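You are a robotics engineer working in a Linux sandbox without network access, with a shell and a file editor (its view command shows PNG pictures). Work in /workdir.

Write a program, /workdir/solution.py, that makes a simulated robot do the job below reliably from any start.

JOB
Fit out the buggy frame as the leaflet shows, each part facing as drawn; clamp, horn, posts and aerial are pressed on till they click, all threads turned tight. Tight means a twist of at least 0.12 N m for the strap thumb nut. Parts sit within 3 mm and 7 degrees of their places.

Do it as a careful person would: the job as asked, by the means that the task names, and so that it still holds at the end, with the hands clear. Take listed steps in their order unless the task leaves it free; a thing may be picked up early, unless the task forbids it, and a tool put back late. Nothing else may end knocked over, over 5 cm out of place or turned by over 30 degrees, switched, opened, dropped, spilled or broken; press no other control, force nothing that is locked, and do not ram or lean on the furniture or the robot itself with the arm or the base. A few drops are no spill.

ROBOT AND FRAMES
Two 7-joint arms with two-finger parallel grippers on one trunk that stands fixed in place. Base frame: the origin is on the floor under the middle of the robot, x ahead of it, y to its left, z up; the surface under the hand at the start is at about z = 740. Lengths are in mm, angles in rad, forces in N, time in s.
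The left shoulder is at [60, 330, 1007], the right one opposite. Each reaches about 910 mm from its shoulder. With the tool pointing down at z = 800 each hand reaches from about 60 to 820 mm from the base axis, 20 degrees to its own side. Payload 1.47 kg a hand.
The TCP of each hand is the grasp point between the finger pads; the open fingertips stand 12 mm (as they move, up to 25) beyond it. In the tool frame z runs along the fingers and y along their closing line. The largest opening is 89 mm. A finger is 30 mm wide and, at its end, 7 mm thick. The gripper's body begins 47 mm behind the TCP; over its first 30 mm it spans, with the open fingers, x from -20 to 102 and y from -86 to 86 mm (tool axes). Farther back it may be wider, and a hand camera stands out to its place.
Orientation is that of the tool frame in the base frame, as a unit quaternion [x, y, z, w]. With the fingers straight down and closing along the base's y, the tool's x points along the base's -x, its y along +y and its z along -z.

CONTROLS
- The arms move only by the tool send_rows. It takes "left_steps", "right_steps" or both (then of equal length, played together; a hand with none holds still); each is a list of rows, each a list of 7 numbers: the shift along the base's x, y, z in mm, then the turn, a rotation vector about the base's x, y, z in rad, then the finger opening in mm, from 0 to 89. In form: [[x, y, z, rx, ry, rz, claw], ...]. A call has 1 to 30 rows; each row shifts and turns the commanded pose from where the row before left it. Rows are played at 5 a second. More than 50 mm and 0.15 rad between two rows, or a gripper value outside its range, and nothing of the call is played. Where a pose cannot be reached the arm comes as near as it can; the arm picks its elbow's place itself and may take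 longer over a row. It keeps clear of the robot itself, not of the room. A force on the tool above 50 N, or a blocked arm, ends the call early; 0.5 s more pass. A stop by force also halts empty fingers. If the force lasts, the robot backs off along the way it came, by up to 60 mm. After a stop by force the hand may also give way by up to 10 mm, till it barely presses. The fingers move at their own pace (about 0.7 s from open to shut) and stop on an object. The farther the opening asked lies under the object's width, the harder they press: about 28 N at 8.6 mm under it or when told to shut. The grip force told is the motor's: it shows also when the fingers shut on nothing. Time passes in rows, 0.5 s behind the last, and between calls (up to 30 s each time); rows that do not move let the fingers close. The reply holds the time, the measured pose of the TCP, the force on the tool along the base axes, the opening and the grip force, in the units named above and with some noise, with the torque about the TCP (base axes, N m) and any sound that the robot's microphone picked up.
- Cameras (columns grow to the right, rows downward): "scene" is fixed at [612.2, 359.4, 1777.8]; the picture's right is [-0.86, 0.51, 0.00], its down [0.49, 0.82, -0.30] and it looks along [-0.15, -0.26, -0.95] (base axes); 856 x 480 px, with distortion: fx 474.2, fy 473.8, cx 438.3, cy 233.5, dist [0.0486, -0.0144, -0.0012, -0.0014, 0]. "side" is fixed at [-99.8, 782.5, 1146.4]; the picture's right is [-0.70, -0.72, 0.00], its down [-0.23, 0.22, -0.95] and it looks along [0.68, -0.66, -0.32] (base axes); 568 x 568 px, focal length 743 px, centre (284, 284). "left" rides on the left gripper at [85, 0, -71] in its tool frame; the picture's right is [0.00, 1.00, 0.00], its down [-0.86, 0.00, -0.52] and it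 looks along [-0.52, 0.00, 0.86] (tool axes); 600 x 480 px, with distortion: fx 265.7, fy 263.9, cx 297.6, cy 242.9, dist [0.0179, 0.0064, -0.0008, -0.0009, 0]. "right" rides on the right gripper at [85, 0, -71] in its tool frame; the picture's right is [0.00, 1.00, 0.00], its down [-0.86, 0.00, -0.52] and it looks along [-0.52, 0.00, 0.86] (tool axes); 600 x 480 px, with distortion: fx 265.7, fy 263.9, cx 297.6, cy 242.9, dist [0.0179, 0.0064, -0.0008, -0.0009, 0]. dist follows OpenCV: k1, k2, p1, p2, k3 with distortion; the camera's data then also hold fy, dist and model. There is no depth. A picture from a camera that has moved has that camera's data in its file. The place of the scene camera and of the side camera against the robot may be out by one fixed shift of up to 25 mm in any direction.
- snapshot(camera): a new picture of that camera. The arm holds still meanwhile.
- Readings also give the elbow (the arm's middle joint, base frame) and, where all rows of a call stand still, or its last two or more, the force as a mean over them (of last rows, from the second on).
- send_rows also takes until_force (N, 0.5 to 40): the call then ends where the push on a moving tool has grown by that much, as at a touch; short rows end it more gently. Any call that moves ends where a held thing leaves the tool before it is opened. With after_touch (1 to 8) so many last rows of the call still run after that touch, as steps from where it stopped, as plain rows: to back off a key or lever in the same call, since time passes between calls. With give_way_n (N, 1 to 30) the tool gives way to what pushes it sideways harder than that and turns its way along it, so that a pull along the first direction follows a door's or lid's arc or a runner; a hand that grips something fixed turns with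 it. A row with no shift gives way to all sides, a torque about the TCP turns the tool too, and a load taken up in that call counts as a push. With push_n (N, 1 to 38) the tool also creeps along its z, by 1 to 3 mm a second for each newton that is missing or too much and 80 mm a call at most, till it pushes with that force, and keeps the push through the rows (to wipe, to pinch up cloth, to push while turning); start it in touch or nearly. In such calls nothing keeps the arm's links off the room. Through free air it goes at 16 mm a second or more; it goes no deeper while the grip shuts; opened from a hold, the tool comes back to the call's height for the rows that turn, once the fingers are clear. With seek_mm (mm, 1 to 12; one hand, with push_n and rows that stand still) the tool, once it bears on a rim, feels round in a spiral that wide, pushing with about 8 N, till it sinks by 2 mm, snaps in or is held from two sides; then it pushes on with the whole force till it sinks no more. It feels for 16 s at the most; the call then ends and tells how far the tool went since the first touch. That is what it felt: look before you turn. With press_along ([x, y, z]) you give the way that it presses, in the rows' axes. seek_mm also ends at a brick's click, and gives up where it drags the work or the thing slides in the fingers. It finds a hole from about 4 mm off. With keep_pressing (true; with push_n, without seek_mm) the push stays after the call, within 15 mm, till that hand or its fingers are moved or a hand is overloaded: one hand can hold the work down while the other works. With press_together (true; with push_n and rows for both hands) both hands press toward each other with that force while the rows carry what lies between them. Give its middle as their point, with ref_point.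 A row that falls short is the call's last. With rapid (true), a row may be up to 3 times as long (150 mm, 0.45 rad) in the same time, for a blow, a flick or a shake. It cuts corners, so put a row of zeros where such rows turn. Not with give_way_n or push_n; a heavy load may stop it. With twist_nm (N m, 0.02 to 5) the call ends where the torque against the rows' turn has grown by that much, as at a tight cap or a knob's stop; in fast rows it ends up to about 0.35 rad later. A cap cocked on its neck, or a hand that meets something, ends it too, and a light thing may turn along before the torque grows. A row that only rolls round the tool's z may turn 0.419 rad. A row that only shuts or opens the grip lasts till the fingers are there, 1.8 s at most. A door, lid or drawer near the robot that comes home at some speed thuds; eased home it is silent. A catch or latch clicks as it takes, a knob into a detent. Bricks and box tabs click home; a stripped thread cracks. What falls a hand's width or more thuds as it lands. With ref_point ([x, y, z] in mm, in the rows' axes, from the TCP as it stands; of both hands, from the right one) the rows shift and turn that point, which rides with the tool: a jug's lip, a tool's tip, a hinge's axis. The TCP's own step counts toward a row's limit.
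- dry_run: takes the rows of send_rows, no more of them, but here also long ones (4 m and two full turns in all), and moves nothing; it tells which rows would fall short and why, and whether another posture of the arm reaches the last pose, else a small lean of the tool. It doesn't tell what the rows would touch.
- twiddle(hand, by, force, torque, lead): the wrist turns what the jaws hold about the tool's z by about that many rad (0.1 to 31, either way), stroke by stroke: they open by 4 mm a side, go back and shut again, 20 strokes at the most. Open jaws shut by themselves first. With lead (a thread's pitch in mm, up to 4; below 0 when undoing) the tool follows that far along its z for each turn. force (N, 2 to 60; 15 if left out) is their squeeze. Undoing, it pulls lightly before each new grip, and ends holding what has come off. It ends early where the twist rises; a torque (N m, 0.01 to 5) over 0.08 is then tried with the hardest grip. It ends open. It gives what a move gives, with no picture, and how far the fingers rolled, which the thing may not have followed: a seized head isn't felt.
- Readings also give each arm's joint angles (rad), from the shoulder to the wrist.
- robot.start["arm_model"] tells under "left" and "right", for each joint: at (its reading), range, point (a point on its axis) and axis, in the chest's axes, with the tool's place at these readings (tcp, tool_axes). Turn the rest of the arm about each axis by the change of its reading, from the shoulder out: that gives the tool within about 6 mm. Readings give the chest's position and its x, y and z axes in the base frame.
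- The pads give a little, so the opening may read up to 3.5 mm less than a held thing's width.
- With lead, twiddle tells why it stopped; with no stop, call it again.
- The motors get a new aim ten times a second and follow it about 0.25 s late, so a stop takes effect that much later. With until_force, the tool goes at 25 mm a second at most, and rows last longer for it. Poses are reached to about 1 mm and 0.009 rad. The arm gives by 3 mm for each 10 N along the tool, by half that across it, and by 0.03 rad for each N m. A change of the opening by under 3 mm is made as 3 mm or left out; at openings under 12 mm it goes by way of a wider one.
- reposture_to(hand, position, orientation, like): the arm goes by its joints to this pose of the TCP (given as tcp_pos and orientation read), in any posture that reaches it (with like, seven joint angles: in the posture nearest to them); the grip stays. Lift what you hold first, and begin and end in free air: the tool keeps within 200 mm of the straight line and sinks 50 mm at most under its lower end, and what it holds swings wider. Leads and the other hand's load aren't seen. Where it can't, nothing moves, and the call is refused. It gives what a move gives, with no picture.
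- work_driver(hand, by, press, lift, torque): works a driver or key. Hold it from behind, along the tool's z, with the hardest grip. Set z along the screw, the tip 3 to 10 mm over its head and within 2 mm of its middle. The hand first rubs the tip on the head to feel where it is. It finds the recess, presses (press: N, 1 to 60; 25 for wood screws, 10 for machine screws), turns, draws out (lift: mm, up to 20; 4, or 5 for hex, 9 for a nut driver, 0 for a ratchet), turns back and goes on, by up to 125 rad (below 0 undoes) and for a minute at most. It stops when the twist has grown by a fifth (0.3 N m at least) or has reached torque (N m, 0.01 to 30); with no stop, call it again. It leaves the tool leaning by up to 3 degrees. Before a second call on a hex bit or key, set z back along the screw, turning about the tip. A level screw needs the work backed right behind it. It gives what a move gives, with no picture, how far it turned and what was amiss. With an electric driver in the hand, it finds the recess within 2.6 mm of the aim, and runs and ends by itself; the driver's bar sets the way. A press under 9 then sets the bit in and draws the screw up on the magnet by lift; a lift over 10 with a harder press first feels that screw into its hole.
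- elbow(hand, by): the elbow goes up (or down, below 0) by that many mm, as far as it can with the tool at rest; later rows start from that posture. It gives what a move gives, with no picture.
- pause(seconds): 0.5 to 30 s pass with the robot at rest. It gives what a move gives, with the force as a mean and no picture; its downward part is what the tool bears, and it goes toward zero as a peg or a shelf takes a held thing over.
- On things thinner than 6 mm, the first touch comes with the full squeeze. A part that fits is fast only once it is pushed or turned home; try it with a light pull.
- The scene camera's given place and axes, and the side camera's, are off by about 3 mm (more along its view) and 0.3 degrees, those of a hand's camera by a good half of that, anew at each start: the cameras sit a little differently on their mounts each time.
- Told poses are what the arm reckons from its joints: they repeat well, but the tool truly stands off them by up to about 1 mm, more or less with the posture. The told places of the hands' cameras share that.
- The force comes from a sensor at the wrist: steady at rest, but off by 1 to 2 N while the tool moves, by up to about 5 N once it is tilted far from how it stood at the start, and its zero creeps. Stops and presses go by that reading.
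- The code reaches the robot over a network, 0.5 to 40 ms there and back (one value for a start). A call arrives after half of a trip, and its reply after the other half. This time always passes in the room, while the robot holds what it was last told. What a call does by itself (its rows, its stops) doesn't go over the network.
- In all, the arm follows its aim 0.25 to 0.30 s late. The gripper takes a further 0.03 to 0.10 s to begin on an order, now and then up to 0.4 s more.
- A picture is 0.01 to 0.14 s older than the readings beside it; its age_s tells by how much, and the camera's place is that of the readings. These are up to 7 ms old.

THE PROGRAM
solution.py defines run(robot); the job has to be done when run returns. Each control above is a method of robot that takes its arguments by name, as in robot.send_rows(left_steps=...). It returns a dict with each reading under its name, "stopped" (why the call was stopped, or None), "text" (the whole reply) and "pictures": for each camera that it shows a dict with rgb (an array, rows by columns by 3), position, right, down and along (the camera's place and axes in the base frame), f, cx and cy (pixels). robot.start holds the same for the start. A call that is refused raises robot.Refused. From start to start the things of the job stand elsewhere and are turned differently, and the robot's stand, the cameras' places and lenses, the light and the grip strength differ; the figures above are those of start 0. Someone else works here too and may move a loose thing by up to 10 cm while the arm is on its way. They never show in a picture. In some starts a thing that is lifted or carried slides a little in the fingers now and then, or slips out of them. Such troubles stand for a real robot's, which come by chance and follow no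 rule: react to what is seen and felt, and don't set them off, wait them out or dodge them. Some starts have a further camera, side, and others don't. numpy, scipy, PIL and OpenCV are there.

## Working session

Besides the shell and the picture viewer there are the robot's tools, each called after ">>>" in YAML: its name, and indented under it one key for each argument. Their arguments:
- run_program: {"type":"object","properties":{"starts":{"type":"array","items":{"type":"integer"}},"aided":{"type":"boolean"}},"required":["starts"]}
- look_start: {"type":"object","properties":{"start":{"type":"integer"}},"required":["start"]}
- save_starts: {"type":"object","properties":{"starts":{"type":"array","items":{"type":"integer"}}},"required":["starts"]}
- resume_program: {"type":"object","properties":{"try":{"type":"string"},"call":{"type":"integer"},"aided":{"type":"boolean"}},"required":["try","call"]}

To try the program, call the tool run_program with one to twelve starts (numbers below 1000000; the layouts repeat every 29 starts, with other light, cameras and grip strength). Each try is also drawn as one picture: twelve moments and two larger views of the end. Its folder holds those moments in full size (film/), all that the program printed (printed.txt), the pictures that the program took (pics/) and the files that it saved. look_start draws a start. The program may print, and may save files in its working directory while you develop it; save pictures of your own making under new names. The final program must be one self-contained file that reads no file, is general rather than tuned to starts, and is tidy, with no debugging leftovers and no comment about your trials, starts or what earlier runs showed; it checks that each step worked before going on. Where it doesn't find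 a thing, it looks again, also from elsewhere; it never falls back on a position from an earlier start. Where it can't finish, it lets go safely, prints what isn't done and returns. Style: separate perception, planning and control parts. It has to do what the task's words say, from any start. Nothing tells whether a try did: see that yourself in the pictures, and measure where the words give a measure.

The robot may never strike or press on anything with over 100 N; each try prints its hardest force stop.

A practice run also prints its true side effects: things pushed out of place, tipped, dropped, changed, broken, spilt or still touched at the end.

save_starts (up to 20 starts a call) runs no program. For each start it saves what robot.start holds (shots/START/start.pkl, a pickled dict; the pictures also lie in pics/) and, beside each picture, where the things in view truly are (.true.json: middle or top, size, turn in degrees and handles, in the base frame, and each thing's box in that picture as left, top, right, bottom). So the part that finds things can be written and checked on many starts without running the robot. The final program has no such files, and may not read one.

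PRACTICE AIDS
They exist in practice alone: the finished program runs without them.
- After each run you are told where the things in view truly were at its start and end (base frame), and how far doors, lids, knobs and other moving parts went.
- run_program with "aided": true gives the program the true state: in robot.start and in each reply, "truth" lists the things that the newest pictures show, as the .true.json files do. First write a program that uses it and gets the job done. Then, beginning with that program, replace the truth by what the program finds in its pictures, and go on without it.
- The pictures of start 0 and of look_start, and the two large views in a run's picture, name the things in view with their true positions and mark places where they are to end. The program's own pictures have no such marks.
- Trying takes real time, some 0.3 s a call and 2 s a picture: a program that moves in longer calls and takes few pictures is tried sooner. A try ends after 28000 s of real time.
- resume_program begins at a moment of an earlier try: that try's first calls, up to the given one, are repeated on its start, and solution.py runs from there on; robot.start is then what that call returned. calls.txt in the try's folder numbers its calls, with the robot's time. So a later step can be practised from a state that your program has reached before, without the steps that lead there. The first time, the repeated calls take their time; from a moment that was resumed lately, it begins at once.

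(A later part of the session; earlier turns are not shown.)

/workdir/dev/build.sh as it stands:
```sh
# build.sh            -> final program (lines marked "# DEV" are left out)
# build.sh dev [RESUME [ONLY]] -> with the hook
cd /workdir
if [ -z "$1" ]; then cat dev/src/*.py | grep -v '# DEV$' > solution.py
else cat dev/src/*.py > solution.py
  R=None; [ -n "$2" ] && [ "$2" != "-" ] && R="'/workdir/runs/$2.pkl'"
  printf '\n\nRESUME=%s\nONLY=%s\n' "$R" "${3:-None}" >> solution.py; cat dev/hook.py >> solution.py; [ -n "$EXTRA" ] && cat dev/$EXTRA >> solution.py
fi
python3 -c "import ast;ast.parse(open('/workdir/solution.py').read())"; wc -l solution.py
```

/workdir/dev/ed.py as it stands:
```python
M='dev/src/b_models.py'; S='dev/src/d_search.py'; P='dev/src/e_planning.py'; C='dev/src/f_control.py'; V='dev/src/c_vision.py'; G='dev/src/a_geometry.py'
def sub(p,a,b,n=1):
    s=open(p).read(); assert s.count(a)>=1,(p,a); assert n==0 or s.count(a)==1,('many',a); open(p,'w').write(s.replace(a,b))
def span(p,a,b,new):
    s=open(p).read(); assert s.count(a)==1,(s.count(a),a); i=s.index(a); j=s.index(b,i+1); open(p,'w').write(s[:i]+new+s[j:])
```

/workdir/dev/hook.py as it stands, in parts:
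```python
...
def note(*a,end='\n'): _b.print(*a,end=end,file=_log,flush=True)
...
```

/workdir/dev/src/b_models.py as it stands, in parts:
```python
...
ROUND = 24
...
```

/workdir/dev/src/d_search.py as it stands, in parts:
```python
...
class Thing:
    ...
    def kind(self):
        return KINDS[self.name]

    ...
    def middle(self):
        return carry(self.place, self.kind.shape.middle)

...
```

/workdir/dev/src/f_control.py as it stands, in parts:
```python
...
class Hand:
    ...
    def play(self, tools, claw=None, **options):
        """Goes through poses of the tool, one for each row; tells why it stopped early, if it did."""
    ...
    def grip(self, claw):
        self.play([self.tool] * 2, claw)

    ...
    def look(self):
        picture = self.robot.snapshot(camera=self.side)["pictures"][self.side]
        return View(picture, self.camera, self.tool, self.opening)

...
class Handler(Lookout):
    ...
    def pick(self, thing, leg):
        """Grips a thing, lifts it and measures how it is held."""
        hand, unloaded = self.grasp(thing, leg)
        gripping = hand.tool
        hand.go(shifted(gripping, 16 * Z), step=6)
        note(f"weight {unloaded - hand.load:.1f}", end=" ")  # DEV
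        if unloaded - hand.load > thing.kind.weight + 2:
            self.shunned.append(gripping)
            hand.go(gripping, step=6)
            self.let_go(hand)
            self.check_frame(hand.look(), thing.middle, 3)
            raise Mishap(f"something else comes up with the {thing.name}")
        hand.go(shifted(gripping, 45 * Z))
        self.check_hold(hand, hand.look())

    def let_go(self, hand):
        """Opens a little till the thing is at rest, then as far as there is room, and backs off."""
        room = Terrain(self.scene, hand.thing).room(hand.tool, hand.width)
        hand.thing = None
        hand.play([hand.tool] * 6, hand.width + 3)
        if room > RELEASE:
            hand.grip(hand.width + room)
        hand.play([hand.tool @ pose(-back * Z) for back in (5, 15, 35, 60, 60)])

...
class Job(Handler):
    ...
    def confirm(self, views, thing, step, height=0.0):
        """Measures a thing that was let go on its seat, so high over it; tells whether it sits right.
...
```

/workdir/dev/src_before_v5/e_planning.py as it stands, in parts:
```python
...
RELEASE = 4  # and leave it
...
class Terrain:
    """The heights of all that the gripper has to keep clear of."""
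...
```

```bash
cd /workdir; cp -r dev/src dev/src_before_v6; python3 - <<'E'
import sys; sys.path.insert(0,'dev')
from ed import *
sub(C,'''    def let_go(self, hand):''','''    def steady(self, hand):
        """Lets a round thing roll to rest between the fingers, and draws it back to their middle."""
        room = Terrain(self.scene, hand.thing).room(hand.tool, hand.width)
        hand.play([hand.tool] * 8, hand.width + max(room, RELEASE))
        hand.grip(0)
        note("steadied", room, hand.opening, hand.reply[hand.side + "_contact_force"])  # DEV

    def let_go(self, hand):''')
sub(C,'''        else:
            self.let_go(hand)
            done = self.confirm([hand.look()], thing, step)
''','''        else:
            if thing.kind.turns == ROUND:
                self.steady(hand)
            self.let_go(hand)
            done = self.confirm([hand.look()], thing, step)
''')
E
bash dev/build.sh dev - '[3]'
```

```text
2701 solution.py
```

>>> run_program:
  starts: [255,258,262,244,252,237]
  aided: true

```text
start 255: the program ran to its end; ended at 122 s after 58 calls; force stops 0; side effects: none; picture: runs/065_start255/film.png
truly, at the start (base frame, mm): buggy motor middle [489.0, 420.0, 758.0], turned -23.0 degrees; speed controller middle [794.0, 336.0, 751.0], turned 50.0 degrees; receiver middle [380.0, 392.0, 749.0], turned -179.0 degrees; steering servo middle [366.0, -222.0, 762.0], turned 18.0 degrees; drive pack middle [402.0, 132.0, 751.0], turned -89.0 degrees; pack strap middle [444.0, -65.0, 749.0], turned -87.0 degrees; front buffer middle [479.0, 262.0, 749.0], turned 107.0 degrees; buffer brace middle [342.0, 195.0, 748.0], turned 171.0 degrees; short red damper stay middle [650.0, -203.0, 767.0], turned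 -90.0 degrees; tall blue damper stay middle [650.0, -259.0, 774.0], turned -90.0 degrees; motor clamp middle [567.0, 339.0, 748.0], turned 103.0 degrees; strap thumb nut middle [350.0, -13.0, 746.0], turned -108.0 degrees; body post middle [538.0, -201.0, 778.0], turned -90.0 degrees; strap thumb nut middle [401.0, -168.0, 746.0], turned -111.0 degrees; body post middle [538.0, -261.0, 778.0], turned -90.0 degrees; servo horn middle [784.0, -263.0, 746.0], turned -143.0 degrees
truly, at the end (base frame, mm): buggy motor middle [618.0, 128.0, 762.0], turned -90.0 degrees; speed controller middle [794.0, 336.0, 751.0], turned 50.0 degrees; receiver middle [380.0, 392.0, 749.0], turned -179.0 degrees; steering servo middle [366.0, -222.0, 762.0], turned 18.0 degrees; drive pack middle [402.0, 132.0, 751.0], turned -89.0 degrees; pack strap middle [444.0, -65.0, 749.0], turned -87.0 degrees; front buffer middle [479.0, 262.0, 749.0], turned 107.0 degrees; buffer brace middle [342.0, 195.0, 748.0], turned 171.0 degrees; short red damper stay middle [650.0, -203.0, 767.0], turned -90.0 degrees; tall blue damper stay middle [650.0, -259.0, 774.0], turned -90.0 degrees; motor clamp middle [567.0, 339.0, 748.0], turned 103.0 degrees; strap thumb nut middle [350.0, -13.0, 746.0], turned -108.0 degrees; body post middle [538.0, -201.0, 778.0], turned -90.0 degrees; strap thumb nut middle [401.0, -168.0, 746.0], turned -111.0 degrees; body post middle [538.0, -261.0, 778.0], turned -90.0 degrees; servo horn middle [784.0, -263.0, 746.0], turned -143.0 degrees
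All parts are fitted.

start 258: the program ran to its end; ended at 139 s after 67 calls; force stops 0; side effects: none; picture: runs/065_start258/film.png
truly, at the start (base frame, mm): buggy motor middle [562.0, 347.0, 762.0], turned 92.0 degrees; speed controller middle [377.0, 332.0, 751.0], turned -130.0 degrees; receiver middle [657.0, 203.0, 749.0], turned -89.0 degrees; steering servo middle [276.0, -122.0, 762.0], turned -115.0 degrees; drive pack middle [278.0, 1.0, 751.0], turned 90.0 degrees; pack strap middle [342.0, -92.0, 749.0], turned -84.0 degrees; front buffer middle [406.0, 223.0, 749.0], turned -94.0 degrees; buffer brace middle [286.0, 164.0, 748.0], turned 28.0 degrees; short red damper stay middle [554.0, -256.0, 767.0], turned -87.0 degrees; tall blue damper stay middle [557.0, -312.0, 774.0], turned -87.0 degrees; motor clamp middle [459.0, 314.0, 748.0], turned -147.0 degrees; strap thumb nut middle [291.0, -222.0, 746.0], turned 13.0 degrees; body post middle [442.0, -259.0, 778.0], turned -87.0 degrees; strap thumb nut middle [604.0, -96.0, 746.0], turned -106.0 degrees; body post middle [445.0, -319.0, 778.0], turned -87.0 degrees; servo horn middle [296.0, -323.0, 746.0], turned -54.0 degrees
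truly, at the end (base frame, mm): buggy motor middle [517.0, 78.0, 762.0], turned -90.0 degrees; speed controller middle [377.0, 332.0, 751.0], turned -130.0 degrees; receiver middle [657.0, 203.0, 749.0], turned -89.0 degrees; steering servo middle [276.0, -122.0, 762.0], turned -115.0 degrees; drive pack middle [278.0, 1.0, 751.0], turned 90.0 degrees; pack strap middle [342.0, -92.0, 749.0], turned -84.0 degrees; front buffer middle [406.0, 223.0, 749.0], turned -94.0 degrees; buffer brace middle [286.0, 164.0, 748.0], turned 28.0 degrees; short red damper stay middle [554.0, -256.0, 767.0], turned -87.0 degrees; tall blue damper stay middle [557.0, -312.0, 774.0], turned -87.0 degrees; motor clamp middle [459.0, 314.0, 748.0], turned -147.0 degrees; strap thumb nut middle [291.0, -222.0, 746.0], turned 13.0 degrees; body post middle [442.0, -259.0, 778.0], turned -87.0 degrees; strap thumb nut middle [604.0, -96.0, 746.0], turned -106.0 degrees; body post middle [445.0, -319.0, 778.0], turned -87.0 degrees; servo horn middle [296.0, -323.0, 746.0], turned -54.0 degrees
All parts are fitted.

start 262: the program ran to its end; ended at 133 s after 63 calls; force stops 0; side effects: none; picture: runs/065_start262/film.png
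truly, at the start (base frame, mm): buggy motor middle [833.0, 365.0, 758.0], turned 89.0 degrees; speed controller middle [370.0, 271.0, 751.0], turned -37.0 degrees; receiver middle [437.0, 260.0, 749.0], turned 170.0 degrees; steering servo middle [360.0, -138.0, 762.0], turned -55.0 degrees; drive pack middle [389.0, 171.0, 751.0], turned -28.0 degrees; pack strap middle [444.0, -62.0, 749.0], turned -84.0 degrees; front buffer middle [544.0, 280.0, 749.0], turned -97.0 degrees; buffer brace middle [364.0, -25.0, 748.0], turned 67.0 degrees; short red damper stay middle [640.0, -199.0, 767.0], turned -92.0 degrees; tall blue damper stay middle [639.0, -255.0, 774.0], turned -92.0 degrees; motor clamp middle [459.0, 364.0, 748.0], turned -150.0 degrees; strap thumb nut middle [358.0, -245.0, 746.0], turned 149.0 degrees; body post middle [528.0, -194.0, 778.0], turned -92.0 degrees; strap thumb nut middle [777.0, -207.0, 746.0], turned 180.0 degrees; body post middle [527.0, -254.0, 778.0], turned -92.0 degrees; servo horn middle [376.0, 55.0, 746.0], turned 135.0 degrees
truly, at the end (base frame, mm): buggy motor middle [618.0, 128.0, 762.0], turned -90.0 degrees; speed controller middle [370.0, 271.0, 751.0], turned -37.0 degrees; receiver middle [437.0, 260.0, 749.0], turned 170.0 degrees; steering servo middle [360.0, -138.0, 762.0], turned -55.0 degrees; drive pack middle [389.0, 171.0, 751.0], turned -28.0 degrees; pack strap middle [444.0, -62.0, 749.0], turned -84.0 degrees; front buffer middle [544.0, 280.0, 749.0], turned -97.0 degrees; buffer brace middle [364.0, -25.0, 748.0], turned 67.0 degrees; short red damper stay middle [640.0, -199.0, 767.0], turned -92.0 degrees; tall blue damper stay middle [639.0, -255.0, 774.0], turned -92.0 degrees; motor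 clamp middle [459.0, 364.0, 748.0], turned -150.0 degrees; strap thumb nut middle [358.0, -245.0, 746.0], turned 149.0 degrees; body post middle [528.0, -194.0, 778.0], turned -92.0 degrees; strap thumb nut middle [777.0, -207.0, 746.0], turned 180.0 degrees; body post middle [527.0, -254.0, 778.0], turned -92.0 degrees; servo horn middle [376.0, 55.0, 746.0], turned 135.0 degrees
All parts are fitted.

start 244: the program ran to its end; ended at 130 s after 64 calls; force stops 0; side effects: none; picture: runs/065_start244/film.png
truly, at the start (base frame, mm): buggy motor middle [651.0, 294.0, 758.0], turned -171.0 degrees; speed controller middle [681.0, 213.0, 751.0], turned 76.0 degrees; receiver middle [439.0, 233.0, 749.0], turned 86.0 degrees; steering servo middle [310.0, -287.0, 762.0], turned -136.0 degrees; drive pack middle [293.0, 98.0, 751.0], turned -81.0 degrees; pack strap middle [344.0, -78.0, 749.0], turned -84.0 degrees; front buffer middle [411.0, 161.0, 749.0], turned -83.0 degrees; buffer brace middle [270.0, -81.0, 748.0], turned 3.0 degrees; short red damper stay middle [559.0, -291.0, 767.0], turned -91.0 degrees; tall blue damper stay middle [558.0, -347.0, 774.0], turned -91.0 degrees; motor clamp middle [296.0, 255.0, 748.0], turned 102.0 degrees; strap thumb nut middle [238.0, -392.0, 746.0], turned -74.0 degrees; body post middle [447.0, -287.0, 778.0], turned -91.0 degrees; strap thumb nut middle [635.0, -331.0, 746.0], turned 75.0 degrees; body post middle [446.0, -347.0, 778.0], turned -91.0 degrees; servo horn middle [247.0, -239.0, 746.0], turned -137.0 degrees
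truly, at the end (base frame, mm): buggy motor middle [517.0, 28.0, 762.0], turned -90.0 degrees; speed controller middle [681.0, 213.0, 751.0], turned 76.0 degrees; receiver middle [439.0, 233.0, 749.0], turned 86.0 degrees; steering servo middle [310.0, -287.0, 762.0], turned -136.0 degrees; drive pack middle [293.0, 98.0, 751.0], turned -81.0 degrees; pack strap middle [344.0, -78.0, 749.0], turned -84.0 degrees; front buffer middle [411.0, 161.0, 749.0], turned -83.0 degrees; buffer brace middle [270.0, -81.0, 748.0], turned 3.0 degrees; short red damper stay middle [559.0, -291.0, 767.0], turned -91.0 degrees; tall blue damper stay middle [558.0, -347.0, 774.0], turned -91.0 degrees; motor clamp middle [296.0, 255.0, 748.0], turned 102.0 degrees; strap thumb nut middle [238.0, -392.0, 746.0], turned -74.0 degrees; body post middle [447.0, -287.0, 778.0], turned -91.0 degrees; strap thumb nut middle [635.0, -331.0, 746.0], turned 75.0 degrees; body post middle [446.0, -347.0, 778.0], turned -91.0 degrees; servo horn middle [247.0, -239.0, 746.0], turned -137.0 degrees
All parts are fitted.

start 252: the program ran to its end; ended at 126 s after 65 calls; force stops 0; side effects: none; picture: runs/065_start252/film.png
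truly, at the start (base frame, mm): buggy motor middle [498.0, 348.0, 758.0], turned -140.0 degrees; speed controller middle [808.0, 191.0, 751.0], turned 144.0 degrees; receiver middle [423.0, 169.0, 749.0], turned -104.0 degrees; steering servo middle [383.0, -135.0, 762.0], turned 59.0 degrees; drive pack middle [372.0, 285.0, 751.0], turned 83.0 degrees; pack strap middle [449.0, -105.0, 749.0], turned -95.0 degrees; front buffer middle [525.0, 250.0, 749.0], turned -87.0 degrees; buffer brace middle [372.0, -306.0, 748.0], turned -103.0 degrees; short red damper stay middle [651.0, -255.0, 767.0], turned -83.0 degrees; tall blue damper stay middle [657.0, -311.0, 774.0], turned -83.0 degrees; motor clamp middle [414.0, 41.0, 748.0], turned -83.0 degrees; strap thumb nut middle [418.0, -241.0, 746.0], turned -115.0 degrees; body post middle [539.0, -266.0, 778.0], turned -83.0 degrees; strap thumb nut middle [349.0, -254.0, 746.0], turned 179.0 degrees; body post middle [546.0, -325.0, 778.0], turned -83.0 degrees; servo horn middle [361.0, -69.0, 746.0], turned -29.0 degrees
truly, at the end (base frame, mm): buggy motor middle [618.0, 78.0, 762.0], turned -90.0 degrees; speed controller middle [808.0, 191.0, 751.0], turned 144.0 degrees; receiver middle [423.0, 169.0, 749.0], turned -104.0 degrees; steering servo middle [383.0, -135.0, 762.0], turned 59.0 degrees; drive pack middle [372.0, 285.0, 751.0], turned 83.0 degrees; pack strap middle [449.0, -105.0, 749.0], turned -95.0 degrees; front buffer middle [525.0, 250.0, 749.0], turned -87.0 degrees; buffer brace middle [372.0, -306.0, 748.0], turned -103.0 degrees; short red damper stay middle [651.0, -255.0, 767.0], turned -83.0 degrees; tall blue damper stay middle [657.0, -311.0, 774.0], turned -83.0 degrees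; motor clamp middle [414.0, 41.0, 748.0], turned -83.0 degrees; strap thumb nut middle [418.0, -241.0, 746.0], turned -115.0 degrees; body post middle [539.0, -266.0, 778.0], turned -83.0 degrees; strap thumb nut middle [349.0, -254.0, 746.0], turned 179.0 degrees; body post middle [546.0, -325.0, 778.0], turned -83.0 degrees; servo horn middle [361.0, -69.0, 746.0], turned -29.0 degrees
All parts are fitted.

start 237: the program ran to its end; ended at 119 s after 58 calls; force stops 0; side effects: none; picture: runs/065_start237/film.png
truly, at the start (base frame, mm): buggy motor middle [485.0, 250.0, 758.0], turned -53.0 degrees; speed controller middle [746.0, 294.0, 751.0], turned 60.0 degrees; receiver middle [424.0, 166.0, 749.0], turned -30.0 degrees; steering servo middle [359.0, -273.0, 762.0], turned -166.0 degrees; drive pack middle [344.0, 150.0, 751.0], turned -76.0 degrees; pack strap middle [444.0, -103.0, 749.0], turned -93.0 degrees; front buffer middle [491.0, 330.0, 749.0], turned 85.0 degrees; buffer brace middle [359.0, -111.0, 748.0], turned 144.0 degrees; short red damper stay middle [650.0, -253.0, 767.0], turned -90.0 degrees; tall blue damper stay middle [650.0, -309.0, 774.0], turned -90.0 degrees; motor clamp middle [443.0, 82.0, 748.0], turned 23.0 degrees; strap thumb nut middle [340.0, 34.0, 746.0], turned -115.0 degrees; body post middle [538.0, -251.0, 778.0], turned -90.0 degrees; strap thumb nut middle [428.0, -251.0, 746.0], turned -65.0 degrees; body post middle [538.0, -311.0, 778.0], turned -90.0 degrees; servo horn middle [567.0, -219.0, 746.0], turned -1.0 degrees
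truly, at the end (base frame, mm): buggy motor middle [617.0, 78.0, 762.0], turned -90.0 degrees; speed controller middle [746.0, 294.0, 751.0], turned 60.0 degrees; receiver middle [424.0, 166.0, 749.0], turned -30.0 degrees; steering servo middle [359.0, -273.0, 762.0], turned -166.0 degrees; drive pack middle [344.0, 150.0, 751.0], turned -76.0 degrees; pack strap middle [444.0, -103.0, 749.0], turned -93.0 degrees; front buffer middle [491.0, 330.0, 749.0], turned 85.0 degrees; buffer brace middle [359.0, -111.0, 748.0], turned 144.0 degrees; short red damper stay middle [650.0, -253.0, 767.0], turned -90.0 degrees; tall blue damper stay middle [650.0, -309.0, 774.0], turned -90.0 degrees; motor clamp middle [443.0, 82.0, 748.0], turned 23.0 degrees; strap thumb nut middle [340.0, 34.0, 746.0], turned -115.0 degrees; body post middle [538.0, -251.0, 778.0], turned -90.0 degrees; strap thumb nut middle [428.0, -251.0, 746.0], turned -65.0 degrees; body post middle [538.0, -311.0, 778.0], turned -90.0 degrees; servo horn middle [567.0, -219.0, 746.0], turned -1.0 degrees
All parts are fitted.
```

```bash
cd /workdir; for d in runs/065_start*; do grep -a -B1 -A1 'steadied' $d/log.txt | cut -c1-170 | tr '\n' ' '; echo; done
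```

```text
over [-0.   0.3] down [ 0.4 -0.1  0.6] steadied 12 35.1 [0.1, -0.3, -0.3] #16 frame 0.83 0.0 0.2 0.0 | -0.0 -0.0 -0.0; seated 0.82 -0.5 -0.1 0.1 | 0.0 0.0 0.2; TRUE [-0.3 -0.9  0.5] tilt 11/90 yaw -90.0/90 
over [-0.4  1.4] down [-0.1  1.6  0.4] steadied 12 35.3 [0.3, -0.4, -0.1] #16 frame 0.83 0.4 0.4 0.2 | -0.1 -0.0 -0.1; seated 0.79 -0.7 0.8 0.0 | 0.0 0.0 0.2; TRUE [ 0.4 -0.  -0. ] tilt 11/90 yaw -90.0/90 
over [0.1 0.8] down [0.5 1.  0.4] steadied 12 35.1 [-0.5, 0.0, 0.1] #16 frame 0.76 0.2 -0.4 0.1 | 0.0 -0.0 -0.1; seated 0.58 0.6 1.0 -0.0 | 0.0 0.0 0.0; TRUE [-0.7  0.4  0.1] tilt 11/90 yaw -90.0/90 
over [0.2 0.1] down [ 0.7 -0.1 -0.3] steadied 12 35.3 [-0.5, 0.2, 0.8] #16 frame 0.87 -0.1 -0.2 -0.0 | 0.0 -0.1 0.0; seated 0.86 -0.1 0.1 -0.1 | -0.0 0.0 -0.1; TRUE [ 0.2 -0.1  0.2] tilt 11/90 yaw -90.0/90 
over [-0.4  0.2] down [ 0.2 -0.2  0.8] steadied 12 35.1 [0.3, 0.2, 0.1] #18 frame 0.71 0.0 0.0 -0.0 | 0.0 -0.0 -0.2; seated 0.80 -0.5 0.3 -0.1 | -0.0 0.0 0.2; TRUE [-0.8 -0.5  0.2] tilt 11/90 yaw -90.0/90 
over [-0.2 -1. ] down [-0.3  0.4  0.3] steadied 12 35.1 [-0.1, -0.3, 0.1] #16 frame 0.66 -0.3 -0.1 0.4 | -0.0 0.1 0.0; seated 0.85 0.6 0.3 -0.1 | -0.0 0.0 0.1; TRUE [-0.2 -0.7 -0.1] tilt 11/90 yaw -90.0/90 
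```

```bash
cd /workdir; bash dev/build.sh; cp solution.py dev/final_v6.py; grep -c 'DEV\|note(\|note_fit\|true_places\|pickle\|truth' solution.py; awk 'length>120' solution.py | wc -l; diff dev/final_v5.py solution.py
```

```text
2569 solution.py
0
0
2289a2290,2295
>     def steady(self, hand):
>         """Lets a round thing roll to rest between the fingers, and draws it back to their middle."""
>         room = Terrain(self.scene, hand.thing).room(hand.tool, hand.width)
>         hand.play([hand.tool] * 8, hand.width + max(room, RELEASE))
>         hand.grip(0)
> 
2462a2469,2470
>             if thing.kind.turns == ROUND:
>                 self.steady(hand)
```

>>> run_program:
  starts: [265,266,267,268,269,270,271,272,273,274]

```text
start 265: the program ran to its end; ended at 1090 s after 596 calls; force stops 0; side effects: none; picture: runs/066_start265/film.png
truly, at the start (base frame, mm): buggy motor middle [484.0, 304.0, 763.0], turned 162.0 degrees; speed controller middle [350.0, 114.0, 751.0], turned 75.0 degrees; receiver middle [372.0, -35.0, 749.0], turned 77.0 degrees; steering servo middle [343.0, -89.0, 762.0], turned 110.0 degrees; drive pack middle [440.0, 90.0, 751.0], turned -86.0 degrees; pack strap middle [438.0, -97.0, 749.0], turned -90.0 degrees; front buffer middle [475.0, 205.0, 749.0], turned -95.0 degrees; buffer brace middle [359.0, -215.0, 748.0], turned -28.0 degrees; short red damper stay middle [630.0, -242.0, 767.0], turned -89.0 degrees; tall blue damper stay middle [631.0, -298.0, 774.0], turned -89.0 degrees; motor clamp middle [358.0, 213.0, 748.0], turned -12.0 degrees; strap thumb nut middle [783.0, -350.0, 746.0], turned -179.0 degrees; body post middle [518.0, -241.0, 778.0], turned -89.0 degrees; strap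 thumb nut middle [380.0, -312.0, 746.0], turned 126.0 degrees; body post middle [519.0, -301.0, 778.0], turned -89.0 degrees; servo horn middle [753.0, -248.0, 746.0], turned 83.0 degrees
truly, at the end (base frame, mm): buggy motor middle [618.0, 82.0, 762.0], turned -90.0 degrees; speed controller middle [617.0, 21.0, 755.0], turned 90.0 degrees; receiver middle [618.0, -20.0, 753.0], turned -90.0 degrees; steering servo middle [618.0, -64.0, 766.0], turned -90.0 degrees; drive pack middle [543.0, 10.0, 755.0], turned 90.0 degrees; pack strap middle [543.0, 9.0, 776.0], turned -90.0 degrees; front buffer middle [582.0, -179.0, 753.0], turned -90.0 degrees; buffer brace middle [582.0, -177.0, 770.0], turned 90.0 degrees; short red damper stay middle [581.0, -119.0, 789.0], turned -90.0 degrees; tall blue damper stay middle [581.0, 139.0, 796.0], turned -89.0 degrees; motor clamp middle [619.0, 76.0, 767.0], turned -90.0 degrees; strap thumb nut middle [543.0, 87.0, 779.0], turned -153.0 degrees; body post middle [609.0, -176.0, 797.0], turned -163.0 degrees; strap thumb nut middle [543.0, -69.0, 779.0], turned 176.0 degrees; body post middle [553.0, -177.0, 797.0], turned -151.0 degrees; servo horn middle [609.0, -73.0, 791.0], turned -91.0 degrees
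aerial: the aerial moved in the fingers
aerial: the aerial moved in the fingers
aerial: the aerial moved in the fingers
All parts are fitted.

start 266: the program ran to its end; ended at 1369 s after 888 calls; force stops 0; side effects: none; picture: runs/066_start266/film.png
truly, at the start (base frame, mm): buggy motor middle [485.0, 250.0, 758.0], turned -53.0 degrees; speed controller middle [746.0, 294.0, 751.0], turned 60.0 degrees; receiver middle [424.0, 166.0, 749.0], turned -30.0 degrees; steering servo middle [359.0, -273.0, 762.0], turned -166.0 degrees; drive pack middle [344.0, 150.0, 751.0], turned -76.0 degrees; pack strap middle [444.0, -103.0, 749.0], turned -93.0 degrees; front buffer middle [491.0, 330.0, 749.0], turned 85.0 degrees; buffer brace middle [359.0, -111.0, 748.0], turned 144.0 degrees; short red damper stay middle [650.0, -253.0, 767.0], turned -90.0 degrees; tall blue damper stay middle [650.0, -309.0, 774.0], turned -90.0 degrees; motor clamp middle [443.0, 81.0, 748.0], turned 23.0 degrees; strap thumb nut middle [340.0, 34.0, 746.0], turned -115.0 degrees; body post middle [538.0, -251.0, 778.0], turned -90.0 degrees; strap thumb nut middle [428.0, -251.0, 746.0], turned -65.0 degrees; body post middle [538.0, -311.0, 778.0], turned -90.0 degrees; servo horn middle [567.0, -219.0, 746.0], turned -1.0 degrees
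truly, at the end (base frame, mm): buggy motor middle [620.0, 25.0, 763.0], turned -90.0 degrees; speed controller middle [618.0, -36.0, 759.0], turned -90.0 degrees; receiver middle [618.0, -78.0, 757.0], turned 90.0 degrees; steering servo middle [609.0, -121.0, 766.0], turned -90.0 degrees; drive pack middle [545.0, -48.0, 759.0], turned -90.0 degrees; pack strap middle [545.0, -47.0, 780.0], turned 90.0 degrees; front buffer middle [582.0, -237.0, 761.0], turned -90.0 degrees; buffer brace middle [582.0, -233.0, 778.0], turned 90.0 degrees; short red damper stay middle [652.0, -277.0, 767.0], turned -93.0 degrees; tall blue damper stay middle [649.0, -334.0, 774.0], turned -93.0 degrees; motor clamp middle [621.0, 18.0, 769.0], turned 90.0 degrees; strap thumb nut middle [544.0, -125.0, 785.0], turned -97.0 degrees; body post middle [555.0, -303.0, 754.0], turned -170.0 degrees; strap thumb nut middle [545.0, 31.0, 786.0], turned -133.0 degrees; body post middle [520.0, -361.0, 754.0], turned -17.0 degrees; servo horn middle [583.0, -131.0, 766.0], turned -90.0 degrees
motor: the motor slipped
nut: the nut slipped
nut: something else comes up with the nut
nut: something else comes up with the nut
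nut: something else comes up with the nut
nut: something else comes up with the nut
nut: something else comes up with the nut
nut: something else comes up with the nut
nut: something else comes up with the nut
nut: something else comes up with the nut
nut: something else comes up with the nut
nut: something else comes up with the nut
nut: something else comes up with the nut
nut: something else comes up with the nut
nut: something else comes up with the nut
nut: something else comes up with the nut
nut: something else comes up with the nut
nut: something else comes up with the nut
nut: something else comes up with the nut
Giving up: the nut could not be fitted.
Not done: nut, tall stay, short stay, post, aerial.

start 267: the program ran to its end; ended at 1236 s after 706 calls; force stops 0; side effects: none; picture: runs/066_start267/film.png
truly, at the start (base frame, mm): buggy motor middle [766.0, 420.0, 760.0], turned -108.0 degrees; speed controller middle [453.0, 297.0, 751.0], turned 101.0 degrees; receiver middle [483.0, -31.0, 749.0], turned -170.0 degrees; steering servo middle [414.0, 46.0, 762.0], turned -90.0 degrees; drive pack middle [482.0, 82.0, 751.0], turned -94.0 degrees; pack strap middle [390.0, -269.0, 749.0], turned 97.0 degrees; front buffer middle [601.0, 364.0, 749.0], turned 111.0 degrees; buffer brace middle [471.0, -113.0, 748.0], turned -135.0 degrees; short red damper stay middle [807.0, -220.0, 767.0], turned -89.0 degrees; tall blue damper stay middle [809.0, -276.0, 774.0], turned -89.0 degrees; motor clamp middle [631.0, 270.0, 748.0], turned 51.0 degrees; strap thumb nut middle [579.0, -198.0, 746.0], turned -25.0 degrees; body post middle [695.0, -221.0, 778.0], turned -89.0 degrees; strap thumb nut middle [402.0, -107.0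, 746.0], turned 90.0 degrees; body post middle [697.0, -281.0, 778.0], turned -89.0 degrees; servo horn middle [518.0, -174.0, 746.0], turned 68.0 degrees
truly, at the end (base frame, mm): buggy motor middle [667.0, 129.0, 762.0], turned -90.0 degrees; speed controller middle [664.0, 68.0, 755.0], turned 90.0 degrees; receiver middle [664.0, 26.0, 753.0], turned 90.0 degrees; steering servo middle [664.0, -17.0, 766.0], turned -90.0 degrees; drive pack middle [591.0, 56.0, 755.0], turned -90.0 degrees; pack strap middle [591.0, 57.0, 776.0], turned -90.0 degrees; front buffer middle [628.0, -132.0, 753.0], turned -90.0 degrees; buffer brace middle [628.0, -130.0, 770.0], turned -90.0 degrees; short red damper stay middle [628.0, -71.0, 789.0], turned -90.0 degrees; tall blue damper stay middle [628.0, 186.0, 796.0], turned -90.0 degrees; motor clamp middle [666.0, 122.0, 767.0], turned 90.0 degrees; strap thumb nut middle [590.0, -21.0, 779.0], turned 170.0 degrees; body post middle [656.0, -129.0, 797.0], turned -26.0 degrees; strap thumb nut middle [590.0, 135.0, 779.0], turned 63.0 degrees; body post middle [600.0, -129.0, 797.0], turned 151.0 degrees; servo horn middle [655.0, -26.0, 791.0], turned -93.0 degrees
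aerial: the aerial moved in the fingers
All parts are fitted.

start 268: the program ran to its end; ended at 1491 s after 858 calls; force stops 0; side effects: none; picture: runs/066_start268/film.png
truly, at the start (base frame, mm): buggy motor middle [475.0, 410.0, 758.0], turned 92.0 degrees; speed controller middle [559.0, 428.0, 751.0], turned -11.0 degrees; receiver middle [500.0, 321.0, 749.0], turned -175.0 degrees; steering servo middle [522.0, -220.0, 762.0], turned 103.0 degrees; drive pack middle [512.0, 190.0, 751.0], turned -90.0 degrees; pack strap middle [535.0, -9.0, 749.0], turned -86.0 degrees; front buffer middle [622.0, 315.0, 749.0], turned -91.0 degrees; buffer brace middle [451.0, -2.0, 748.0], turned 22.0 degrees; short red damper stay middle [750.0, -153.0, 767.0], turned -90.0 degrees; tall blue damper stay middle [750.0, -209.0, 774.0], turned -90.0 degrees; motor clamp middle [439.0, 239.0, 748.0], turned 52.0 degrees; strap thumb nut middle [443.0, -98.0, 746.0], turned 112.0 degrees; body post middle [638.0, -151.0, 778.0], turned -90.0 degrees; strap thumb nut middle [487.0, -134.0, 746.0], turned 78.0 degrees; body post middle [638.0, -211.0, 778.0], turned -90.0 degrees; servo horn middle [875.0, -267.0, 746.0], turned -30.0 degrees
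truly, at the end (base frame, mm): buggy motor middle [714.0, 180.0, 762.0], turned -90.0 degrees; speed controller middle [712.0, 120.0, 755.0], turned -90.0 degrees; receiver middle [712.0, 78.0, 753.0], turned 90.0 degrees; steering servo middle [712.0, 35.0, 766.0], turned -90.0 degrees; drive pack middle [638.0, 108.0, 755.0], turned 90.0 degrees; pack strap middle [638.0, 108.0, 776.0], turned -90.0 degrees; front buffer middle [676.0, -81.0, 753.0], turned -90.0 degrees; buffer brace middle [676.0, -78.0, 770.0], turned 90.0 degrees; short red damper stay middle [676.0, -20.0, 789.0], turned -90.0 degrees; tall blue damper stay middle [677.0, 238.0, 796.0], turned 89.0 degrees; motor clamp middle [715.0, 174.0, 767.0], turned -91.0 degrees; strap thumb nut middle [639.0, 186.0, 779.0], turned 57.0 degrees; body post middle [704.0, -78.0, 797.0], turned -121.0 degrees; strap thumb nut middle [638.0, 30.0, 779.0], turned -89.0 degrees; body post middle [648.0, -78.0, 797.0], turned -136.0 degrees; servo horn middle [703.0, 25.0, 791.0], turned -91.0 degrees
controller: the controller slipped
controller: the controller is no longer square in the fingers
controller: the controller is no longer square in the fingers
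aerial: the aerial moved in the fingers
All parts are fitted.

start 269: the program ran to its end; ended at 886 s after 281 calls; force stops 0; side effects: none; picture: runs/066_start269/film.png
truly, at the start (base frame, mm): buggy motor middle [473.0, 221.0, 758.0], turned 107.0 degrees; speed controller middle [486.0, 131.0, 751.0], turned -100.0 degrees; receiver middle [822.0, 99.0, 749.0], turned -178.0 degrees; steering servo middle [464.0, -425.0, 762.0], turned 164.0 degrees; drive pack middle [433.0, -20.0, 751.0], turned -21.0 degrees; pack strap middle [384.0, -376.0, 749.0], turned -92.0 degrees; front buffer middle [586.0, 141.0, 749.0], turned -84.0 degrees; buffer brace middle [422.0, -250.0, 748.0], turned 92.0 degrees; short red damper stay middle [709.0, -335.0, 767.0], turned -89.0 degrees; tall blue damper stay middle [710.0, -391.0, 774.0], turned -89.0 degrees; motor clamp middle [608.0, 222.0, 748.0], turned 162.0 degrees; strap thumb nut middle [472.0, -328.0, 746.0], turned -171.0 degrees; body post middle [597.0, -335.0, 778.0], turned -89.0 degrees; strap thumb nut middle [396.0, -186.0, 746.0], turned 0.0 degrees; body post middle [598.0, -395.0, 778.0], turned -89.0 degrees; servo horn middle [412.0, -91.0, 746.0], turned 94.0 degrees
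truly, at the end (base frame, mm): buggy motor middle [473.0, 221.0, 758.0], turned 107.0 degrees; speed controller middle [486.0, 131.0, 751.0], turned -100.0 degrees; receiver middle [918.0, 98.0, 749.0], turned -177.0 degrees; steering servo middle [666.0, -168.0, 766.0], turned -90.0 degrees; drive pack middle [433.0, -20.0, 751.0], turned -21.0 degrees; pack strap middle [384.0, -376.0, 749.0], turned -92.0 degrees; front buffer middle [586.0, 141.0, 749.0], turned -84.0 degrees; buffer brace middle [422.0, -250.0, 748.0], turned 92.0 degrees; short red damper stay middle [709.0, -335.0, 767.0], turned -89.0 degrees; tall blue damper stay middle [710.0, -391.0, 774.0], turned -89.0 degrees; motor clamp middle [608.0, 222.0, 748.0], turned 162.0 degrees; strap thumb nut middle [472.0, -328.0, 746.0], turned -171.0 degrees; body post middle [597.0, -335.0, 778.0], turned -89.0 degrees; strap thumb nut middle [396.0, -186.0, 746.0], turned 0.0 degrees; body post middle [598.0, -395.0, 778.0], turned -89.0 degrees; servo horn middle [412.0, -91.0, 746.0], turned 94.0 degrees
receiver: there is no way to take the receiver to its seat from where it was
receiver: there is no way to take the receiver to its seat from where it was
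receiver: there is no way to take the receiver to its seat from where it was
receiver: there is no way to take the receiver to its seat from where it was
receiver: there is no way to take the receiver to its seat from where it was
receiver: there is no way to take the receiver to its seat from where it was
receiver: there is no way to take the receiver to its seat from where it was
receiver: there is no way to take the receiver to its seat from where it was
receiver: there is no way to take the receiver to its seat from where it was
receiver: there is no way to take the receiver to its seat from where it was
receiver: there is no way to take the receiver to its seat from where it was
receiver: there is no way to take the receiver to its seat from where it was
receiver: there is no way to take the receiver to its seat from where it was
receiver: there is no way to take the receiver to its seat from where it was
receiver: there is no way to take the receiver to its seat from where it was
receiver: there is no way to take the receiver to its seat from where it was
receiver: there is no way to take the receiver to its seat from where it was
receiver: there is no way to take the receiver to its seat from where it was
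Giving up: the receiver could not be fitted.
Not done: receiver, controller, motor, pack, horn, clamp, buffer, strap, brace, nut, tall stay, short stay, post, aerial.

start 270: the program ran to its end; ended at 1121 s after 599 calls; force stops 0; side effects: none; picture: runs/066_start270/film.png
truly, at the start (base frame, mm): buggy motor middle [757.0, 236.0, 758.0], turned -9.0 degrees; speed controller middle [493.0, 347.0, 751.0], turned -124.0 degrees; receiver middle [349.0, 83.0, 749.0], turned -17.0 degrees; steering servo middle [373.0, -279.0, 762.0], turned 154.0 degrees; drive pack middle [423.0, 96.0, 751.0], turned -95.0 degrees; pack strap middle [451.0, -110.0, 749.0], turned -95.0 degrees; front buffer middle [569.0, 278.0, 749.0], turned 178.0 degrees; buffer brace middle [378.0, -37.0, 748.0], turned 45.0 degrees; short red damper stay middle [641.0, -241.0, 767.0], turned -91.0 degrees; tall blue damper stay middle [640.0, -297.0, 774.0], turned -91.0 degrees; motor clamp middle [425.0, 263.0, 748.0], turned 116.0 degrees; strap thumb nut middle [435.0, -425.0, 746.0], turned -160.0 degrees; body post middle [530.0, -237.0, 778.0], turned -91.0 degrees; strap thumb nut middle [569.0, -350.0, 746.0], turned -135.0 degrees; body post middle [528.0, -297.0, 778.0], turned -91.0 degrees; servo horn middle [500.0, -369.0, 746.0], turned -54.0 degrees
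truly, at the end (base frame, mm): buggy motor middle [615.0, 70.0, 762.0], turned -89.0 degrees; speed controller middle [615.0, 10.0, 755.0], turned 91.0 degrees; receiver middle [615.0, -32.0, 753.0], turned 91.0 degrees; steering servo middle [616.0, -76.0, 766.0], turned -88.0 degrees; drive pack middle [541.0, -4.0, 755.0], turned -89.0 degrees; pack strap middle [541.0, -4.0, 776.0], turned 91.0 degrees; front buffer middle [581.0, -192.0, 753.0], turned -89.0 degrees; buffer brace middle [581.0, -189.0, 770.0], turned -90.0 degrees; short red damper stay middle [580.0, -130.0, 789.0], turned -89.0 degrees; tall blue damper stay middle [577.0, 127.0, 796.0], turned 91.0 degrees; motor clamp middle [616.0, 64.0, 767.0], turned 91.0 degrees; strap thumb nut middle [539.0, 75.0, 779.0], turned 26.0 degrees; body post middle [610.0, -188.0, 797.0], turned 44.0 degrees; strap thumb nut middle [542.0, -81.0, 779.0], turned 123.0 degrees; body post middle [554.0, -189.0, 797.0], turned 89.0 degrees; servo horn middle [607.0, -86.0, 791.0], turned -88.0 degrees
All parts are fitted.

start 271: the program ran to its end; ended at 1265 s after 708 calls; force stops 0; side effects: none; picture: runs/066_start271/film.png
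truly, at the start (base frame, mm): buggy motor middle [759.0, 246.0, 758.0], turned 57.0 degrees; speed controller middle [549.0, 410.0, 751.0], turned -2.0 degrees; receiver middle [425.0, 240.0, 749.0], turned 165.0 degrees; steering servo middle [393.0, 77.0, 762.0], turned -102.0 degrees; drive pack middle [462.0, 131.0, 751.0], turned -82.0 degrees; pack strap middle [485.0, -48.0, 749.0], turned -89.0 degrees; front buffer middle [435.0, 339.0, 749.0], turned -135.0 degrees; buffer brace middle [401.0, -20.0, 748.0], turned -177.0 degrees; short red damper stay middle [726.0, -209.0, 767.0], turned -97.0 degrees; tall blue damper stay middle [720.0, -265.0, 774.0], turned -97.0 degrees; motor clamp middle [558.0, 316.0, 748.0], turned -47.0 degrees; strap thumb nut middle [456.0, -243.0, 746.0], turned -178.0 degrees; body post middle [615.0, -194.0, 778.0], turned -97.0 degrees; strap thumb nut middle [417.0, -173.0, 746.0], turned -58.0 degrees; body post middle [608.0, -254.0, 778.0], turned -97.0 degrees; servo horn middle [753.0, -24.0, 746.0], turned -95.0 degrees
truly, at the end (base frame, mm): buggy motor middle [668.0, 126.0, 762.0], turned -89.0 degrees; speed controller middle [666.0, 65.0, 755.0], turned -89.0 degrees; receiver middle [667.0, 23.0, 753.0], turned -89.0 degrees; steering servo middle [667.0, -20.0, 766.0], turned -89.0 degrees; drive pack middle [592.0, 51.0, 755.0], turned 91.0 degrees; pack strap middle [593.0, 51.0, 776.0], turned -89.0 degrees; front buffer middle [633.0, -136.0, 753.0], turned -89.0 degrees; buffer brace middle [633.0, -134.0, 770.0], turned -89.0 degrees; short red damper stay middle [633.0, -75.0, 789.0], turned -89.0 degrees; tall blue damper stay middle [629.0, 182.0, 796.0], turned -89.0 degrees; motor clamp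 middle [667.0, 119.0, 767.0], turned -89.0 degrees; strap thumb nut middle [591.0, 130.0, 779.0], turned -173.0 degrees; body post middle [661.0, -133.0, 797.0], turned 99.0 degrees; strap thumb nut middle [593.0, -26.0, 779.0], turned 129.0 degrees; body post middle [605.0, -134.0, 797.0], turned -97.0 degrees; servo horn middle [658.0, -30.0, 791.0], turned -89.0 degrees
receiver: the receiver is not where it was
tall stay: the tall stay does not go into its seat
All parts are fitted.

start 272: the program ran to its end; ended at 1146 s after 649 calls; force stops 0; side effects: none; picture: runs/066_start272/film.png
truly, at the start (base frame, mm): buggy motor middle [758.0, 212.0, 761.0], turned -168.0 degrees; speed controller middle [423.0, 221.0, 751.0], turned 149.0 degrees; receiver middle [615.0, 211.0, 749.0], turned -58.0 degrees; steering servo middle [482.0, -318.0, 762.0], turned -120.0 degrees; drive pack middle [427.0, 58.0, 751.0], turned -96.0 degrees; pack strap middle [381.0, -202.0, 749.0], turned 89.0 degrees; front buffer middle [633.0, 110.0, 749.0], turned -88.0 degrees; buffer brace middle [473.0, -98.0, 748.0], turned 93.0 degrees; short red damper stay middle [744.0, -371.0, 767.0], turned -90.0 degrees; tall blue damper stay middle [744.0, -427.0, 774.0], turned -90.0 degrees; motor clamp middle [753.0, 115.0, 748.0], turned -1.0 degrees; strap thumb nut middle [433.0, -418.0, 746.0], turned -147.0 degrees; body post middle [632.0, -368.0, 778.0], turned -90.0 degrees; strap thumb nut middle [457.0, -255.0, 746.0], turned -117.0 degrees; body post middle [632.0, -428.0, 778.0], turned -90.0 degrees; servo horn middle [446.0, -369.0, 746.0], turned 14.0 degrees
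truly, at the end (base frame, mm): buggy motor middle [668.0, -22.0, 762.0], turned -90.0 degrees; speed controller middle [665.0, -82.0, 755.0], turned -90.0 degrees; receiver middle [666.0, -124.0, 753.0], turned -90.0 degrees; steering servo middle [666.0, -167.0, 766.0], turned -90.0 degrees; drive pack middle [592.0, -95.0, 755.0], turned 90.0 degrees; pack strap middle [592.0, -94.0, 776.0], turned -90.0 degrees; front buffer middle [631.0, -283.0, 753.0], turned -90.0 degrees; buffer brace middle [631.0, -280.0, 770.0], turned -90.0 degrees; short red damper stay middle [630.0, -222.0, 789.0], turned -90.0 degrees; tall blue damper stay middle [629.0, 35.0, 796.0], turned -90.0 degrees; motor clamp middle [668.0, -28.0, 767.0], turned 90.0 degrees; strap thumb nut middle [591.0, -16.0, 779.0], turned -100.0 degrees; body post middle [658.0, -280.0, 797.0], turned 180.0 degrees; strap thumb nut middle [592.0, -172.0, 779.0], turned -125.0 degrees; body post middle [602.0, -280.0, 797.0], turned -151.0 degrees; servo horn middle [657.0, -177.0, 791.0], turned -90.0 degrees
aerial: the aerial moved in the fingers
All parts are fitted.

start 273: the program ran to its end; ended at 1251 s after 679 calls; force stops 0; side effects: none; picture: runs/066_start273/film.png
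truly, at the start (base frame, mm): buggy motor middle [651.0, 294.0, 758.0], turned -171.0 degrees; speed controller middle [681.0, 213.0, 751.0], turned 76.0 degrees; receiver middle [439.0, 233.0, 749.0], turned 86.0 degrees; steering servo middle [310.0, -287.0, 762.0], turned -136.0 degrees; drive pack middle [293.0, 98.0, 751.0], turned -81.0 degrees; pack strap middle [344.0, -78.0, 749.0], turned -84.0 degrees; front buffer middle [411.0, 161.0, 749.0], turned -83.0 degrees; buffer brace middle [270.0, -81.0, 748.0], turned 3.0 degrees; short red damper stay middle [559.0, -291.0, 767.0], turned -91.0 degrees; tall blue damper stay middle [558.0, -347.0, 774.0], turned -91.0 degrees; motor clamp middle [296.0, 255.0, 748.0], turned 102.0 degrees; strap thumb nut middle [238.0, -392.0, 746.0], turned -74.0 degrees; body post middle [447.0, -287.0, 778.0], turned -91.0 degrees; strap thumb nut middle [635.0, -331.0, 746.0], turned 75.0 degrees; body post middle [446.0, -347.0, 778.0], turned -91.0 degrees; servo horn middle [247.0, -239.0, 746.0], turned -137.0 degrees
truly, at the end (base frame, mm): buggy motor middle [515.0, 31.0, 762.0], turned -90.0 degrees; speed controller middle [514.0, -30.0, 755.0], turned -90.0 degrees; receiver middle [514.0, -72.0, 753.0], turned -90.0 degrees; steering servo middle [514.0, -115.0, 766.0], turned -90.0 degrees; drive pack middle [440.0, -41.0, 755.0], turned -90.0 degrees; pack strap middle [440.0, -42.0, 776.0], turned 90.0 degrees; front buffer middle [477.0, -231.0, 753.0], turned -90.0 degrees; buffer brace middle [476.0, -228.0, 770.0], turned -90.0 degrees; short red damper stay middle [477.0, -170.0, 789.0], turned 90.0 degrees; tall blue damper stay middle [478.0, 88.0, 796.0], turned 90.0 degrees; motor clamp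 middle [516.0, 24.0, 767.0], turned -90.0 degrees; strap thumb nut middle [440.0, 36.0, 779.0], turned 56.0 degrees; body post middle [505.0, -228.0, 797.0], turned -33.0 degrees; strap thumb nut middle [439.0, -120.0, 779.0], turned -70.0 degrees; body post middle [449.0, -228.0, 797.0], turned 106.0 degrees; servo horn middle [505.0, -126.0, 791.0], turned -87.0 degrees
pack: the fingers missed the pack
aerial: the aerial moved in the fingers
All parts are fitted.

start 274: the program ran to its end; ended at 1154 s after 628 calls; force stops 0; side effects: none; picture: runs/066_start274/film.png
truly, at the start (base frame, mm): buggy motor middle [647.0, 205.0, 758.0], turned -169.0 degrees; speed controller middle [503.0, 236.0, 751.0], turned -35.0 degrees; receiver middle [383.0, 260.0, 749.0], turned 10.0 degrees; steering servo middle [301.0, -244.0, 762.0], turned 137.0 degrees; drive pack middle [338.0, 162.0, 751.0], turned -8.0 degrees; pack strap middle [410.0, -89.0, 749.0], turned -90.0 degrees; front buffer middle [404.0, 339.0, 749.0], turned -95.0 degrees; buffer brace middle [328.0, 3.0, 748.0], turned 127.0 degrees; short red damper stay middle [602.0, -263.0, 767.0], turned -87.0 degrees; tall blue damper stay middle [605.0, -319.0, 774.0], turned -87.0 degrees; motor clamp middle [533.0, 317.0, 748.0], turned -18.0 degrees; strap thumb nut middle [361.0, -175.0, 746.0], turned 138.0 degrees; body post middle [490.0, -267.0, 778.0], turned -87.0 degrees; strap thumb nut middle [682.0, -310.0, 746.0], turned -85.0 degrees; body post middle [493.0, -327.0, 778.0], turned -87.0 degrees; servo horn middle [290.0, -176.0, 746.0], turned 168.0 degrees
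truly, at the end (base frame, mm): buggy motor middle [566.0, 77.0, 762.0], turned -90.0 degrees; speed controller middle [565.0, 16.0, 755.0], turned 90.0 degrees; receiver middle [566.0, -26.0, 753.0], turned -90.0 degrees; steering servo middle [566.0, -69.0, 766.0], turned -90.0 degrees; drive pack middle [492.0, 4.0, 755.0], turned 90.0 degrees; pack strap middle [491.0, 3.0, 776.0], turned -90.0 degrees; front buffer middle [530.0, -185.0, 753.0], turned -90.0 degrees; buffer brace middle [530.0, -182.0, 770.0], turned 90.0 degrees; short red damper stay middle [529.0, -124.0, 789.0], turned -90.0 degrees; tall blue damper stay middle [528.0, 134.0, 796.0], turned -90.0 degrees; motor clamp middle [567.0, 70.0, 767.0], turned -90.0 degrees; strap thumb nut middle [492.0, -74.0, 779.0], turned 35.0 degrees; body post middle [558.0, -182.0, 797.0], turned 168.0 degrees; strap thumb nut middle [491.0, 82.0, 779.0], turned 151.0 degrees; body post middle [502.0, -182.0, 797.0], turned 138.0 degrees; servo horn middle [557.0, -79.0, 791.0], turned -88.0 degrees
receiver: the fingers missed the receiver
aerial: the aerial moved in the fingers
All parts are fitted.
```

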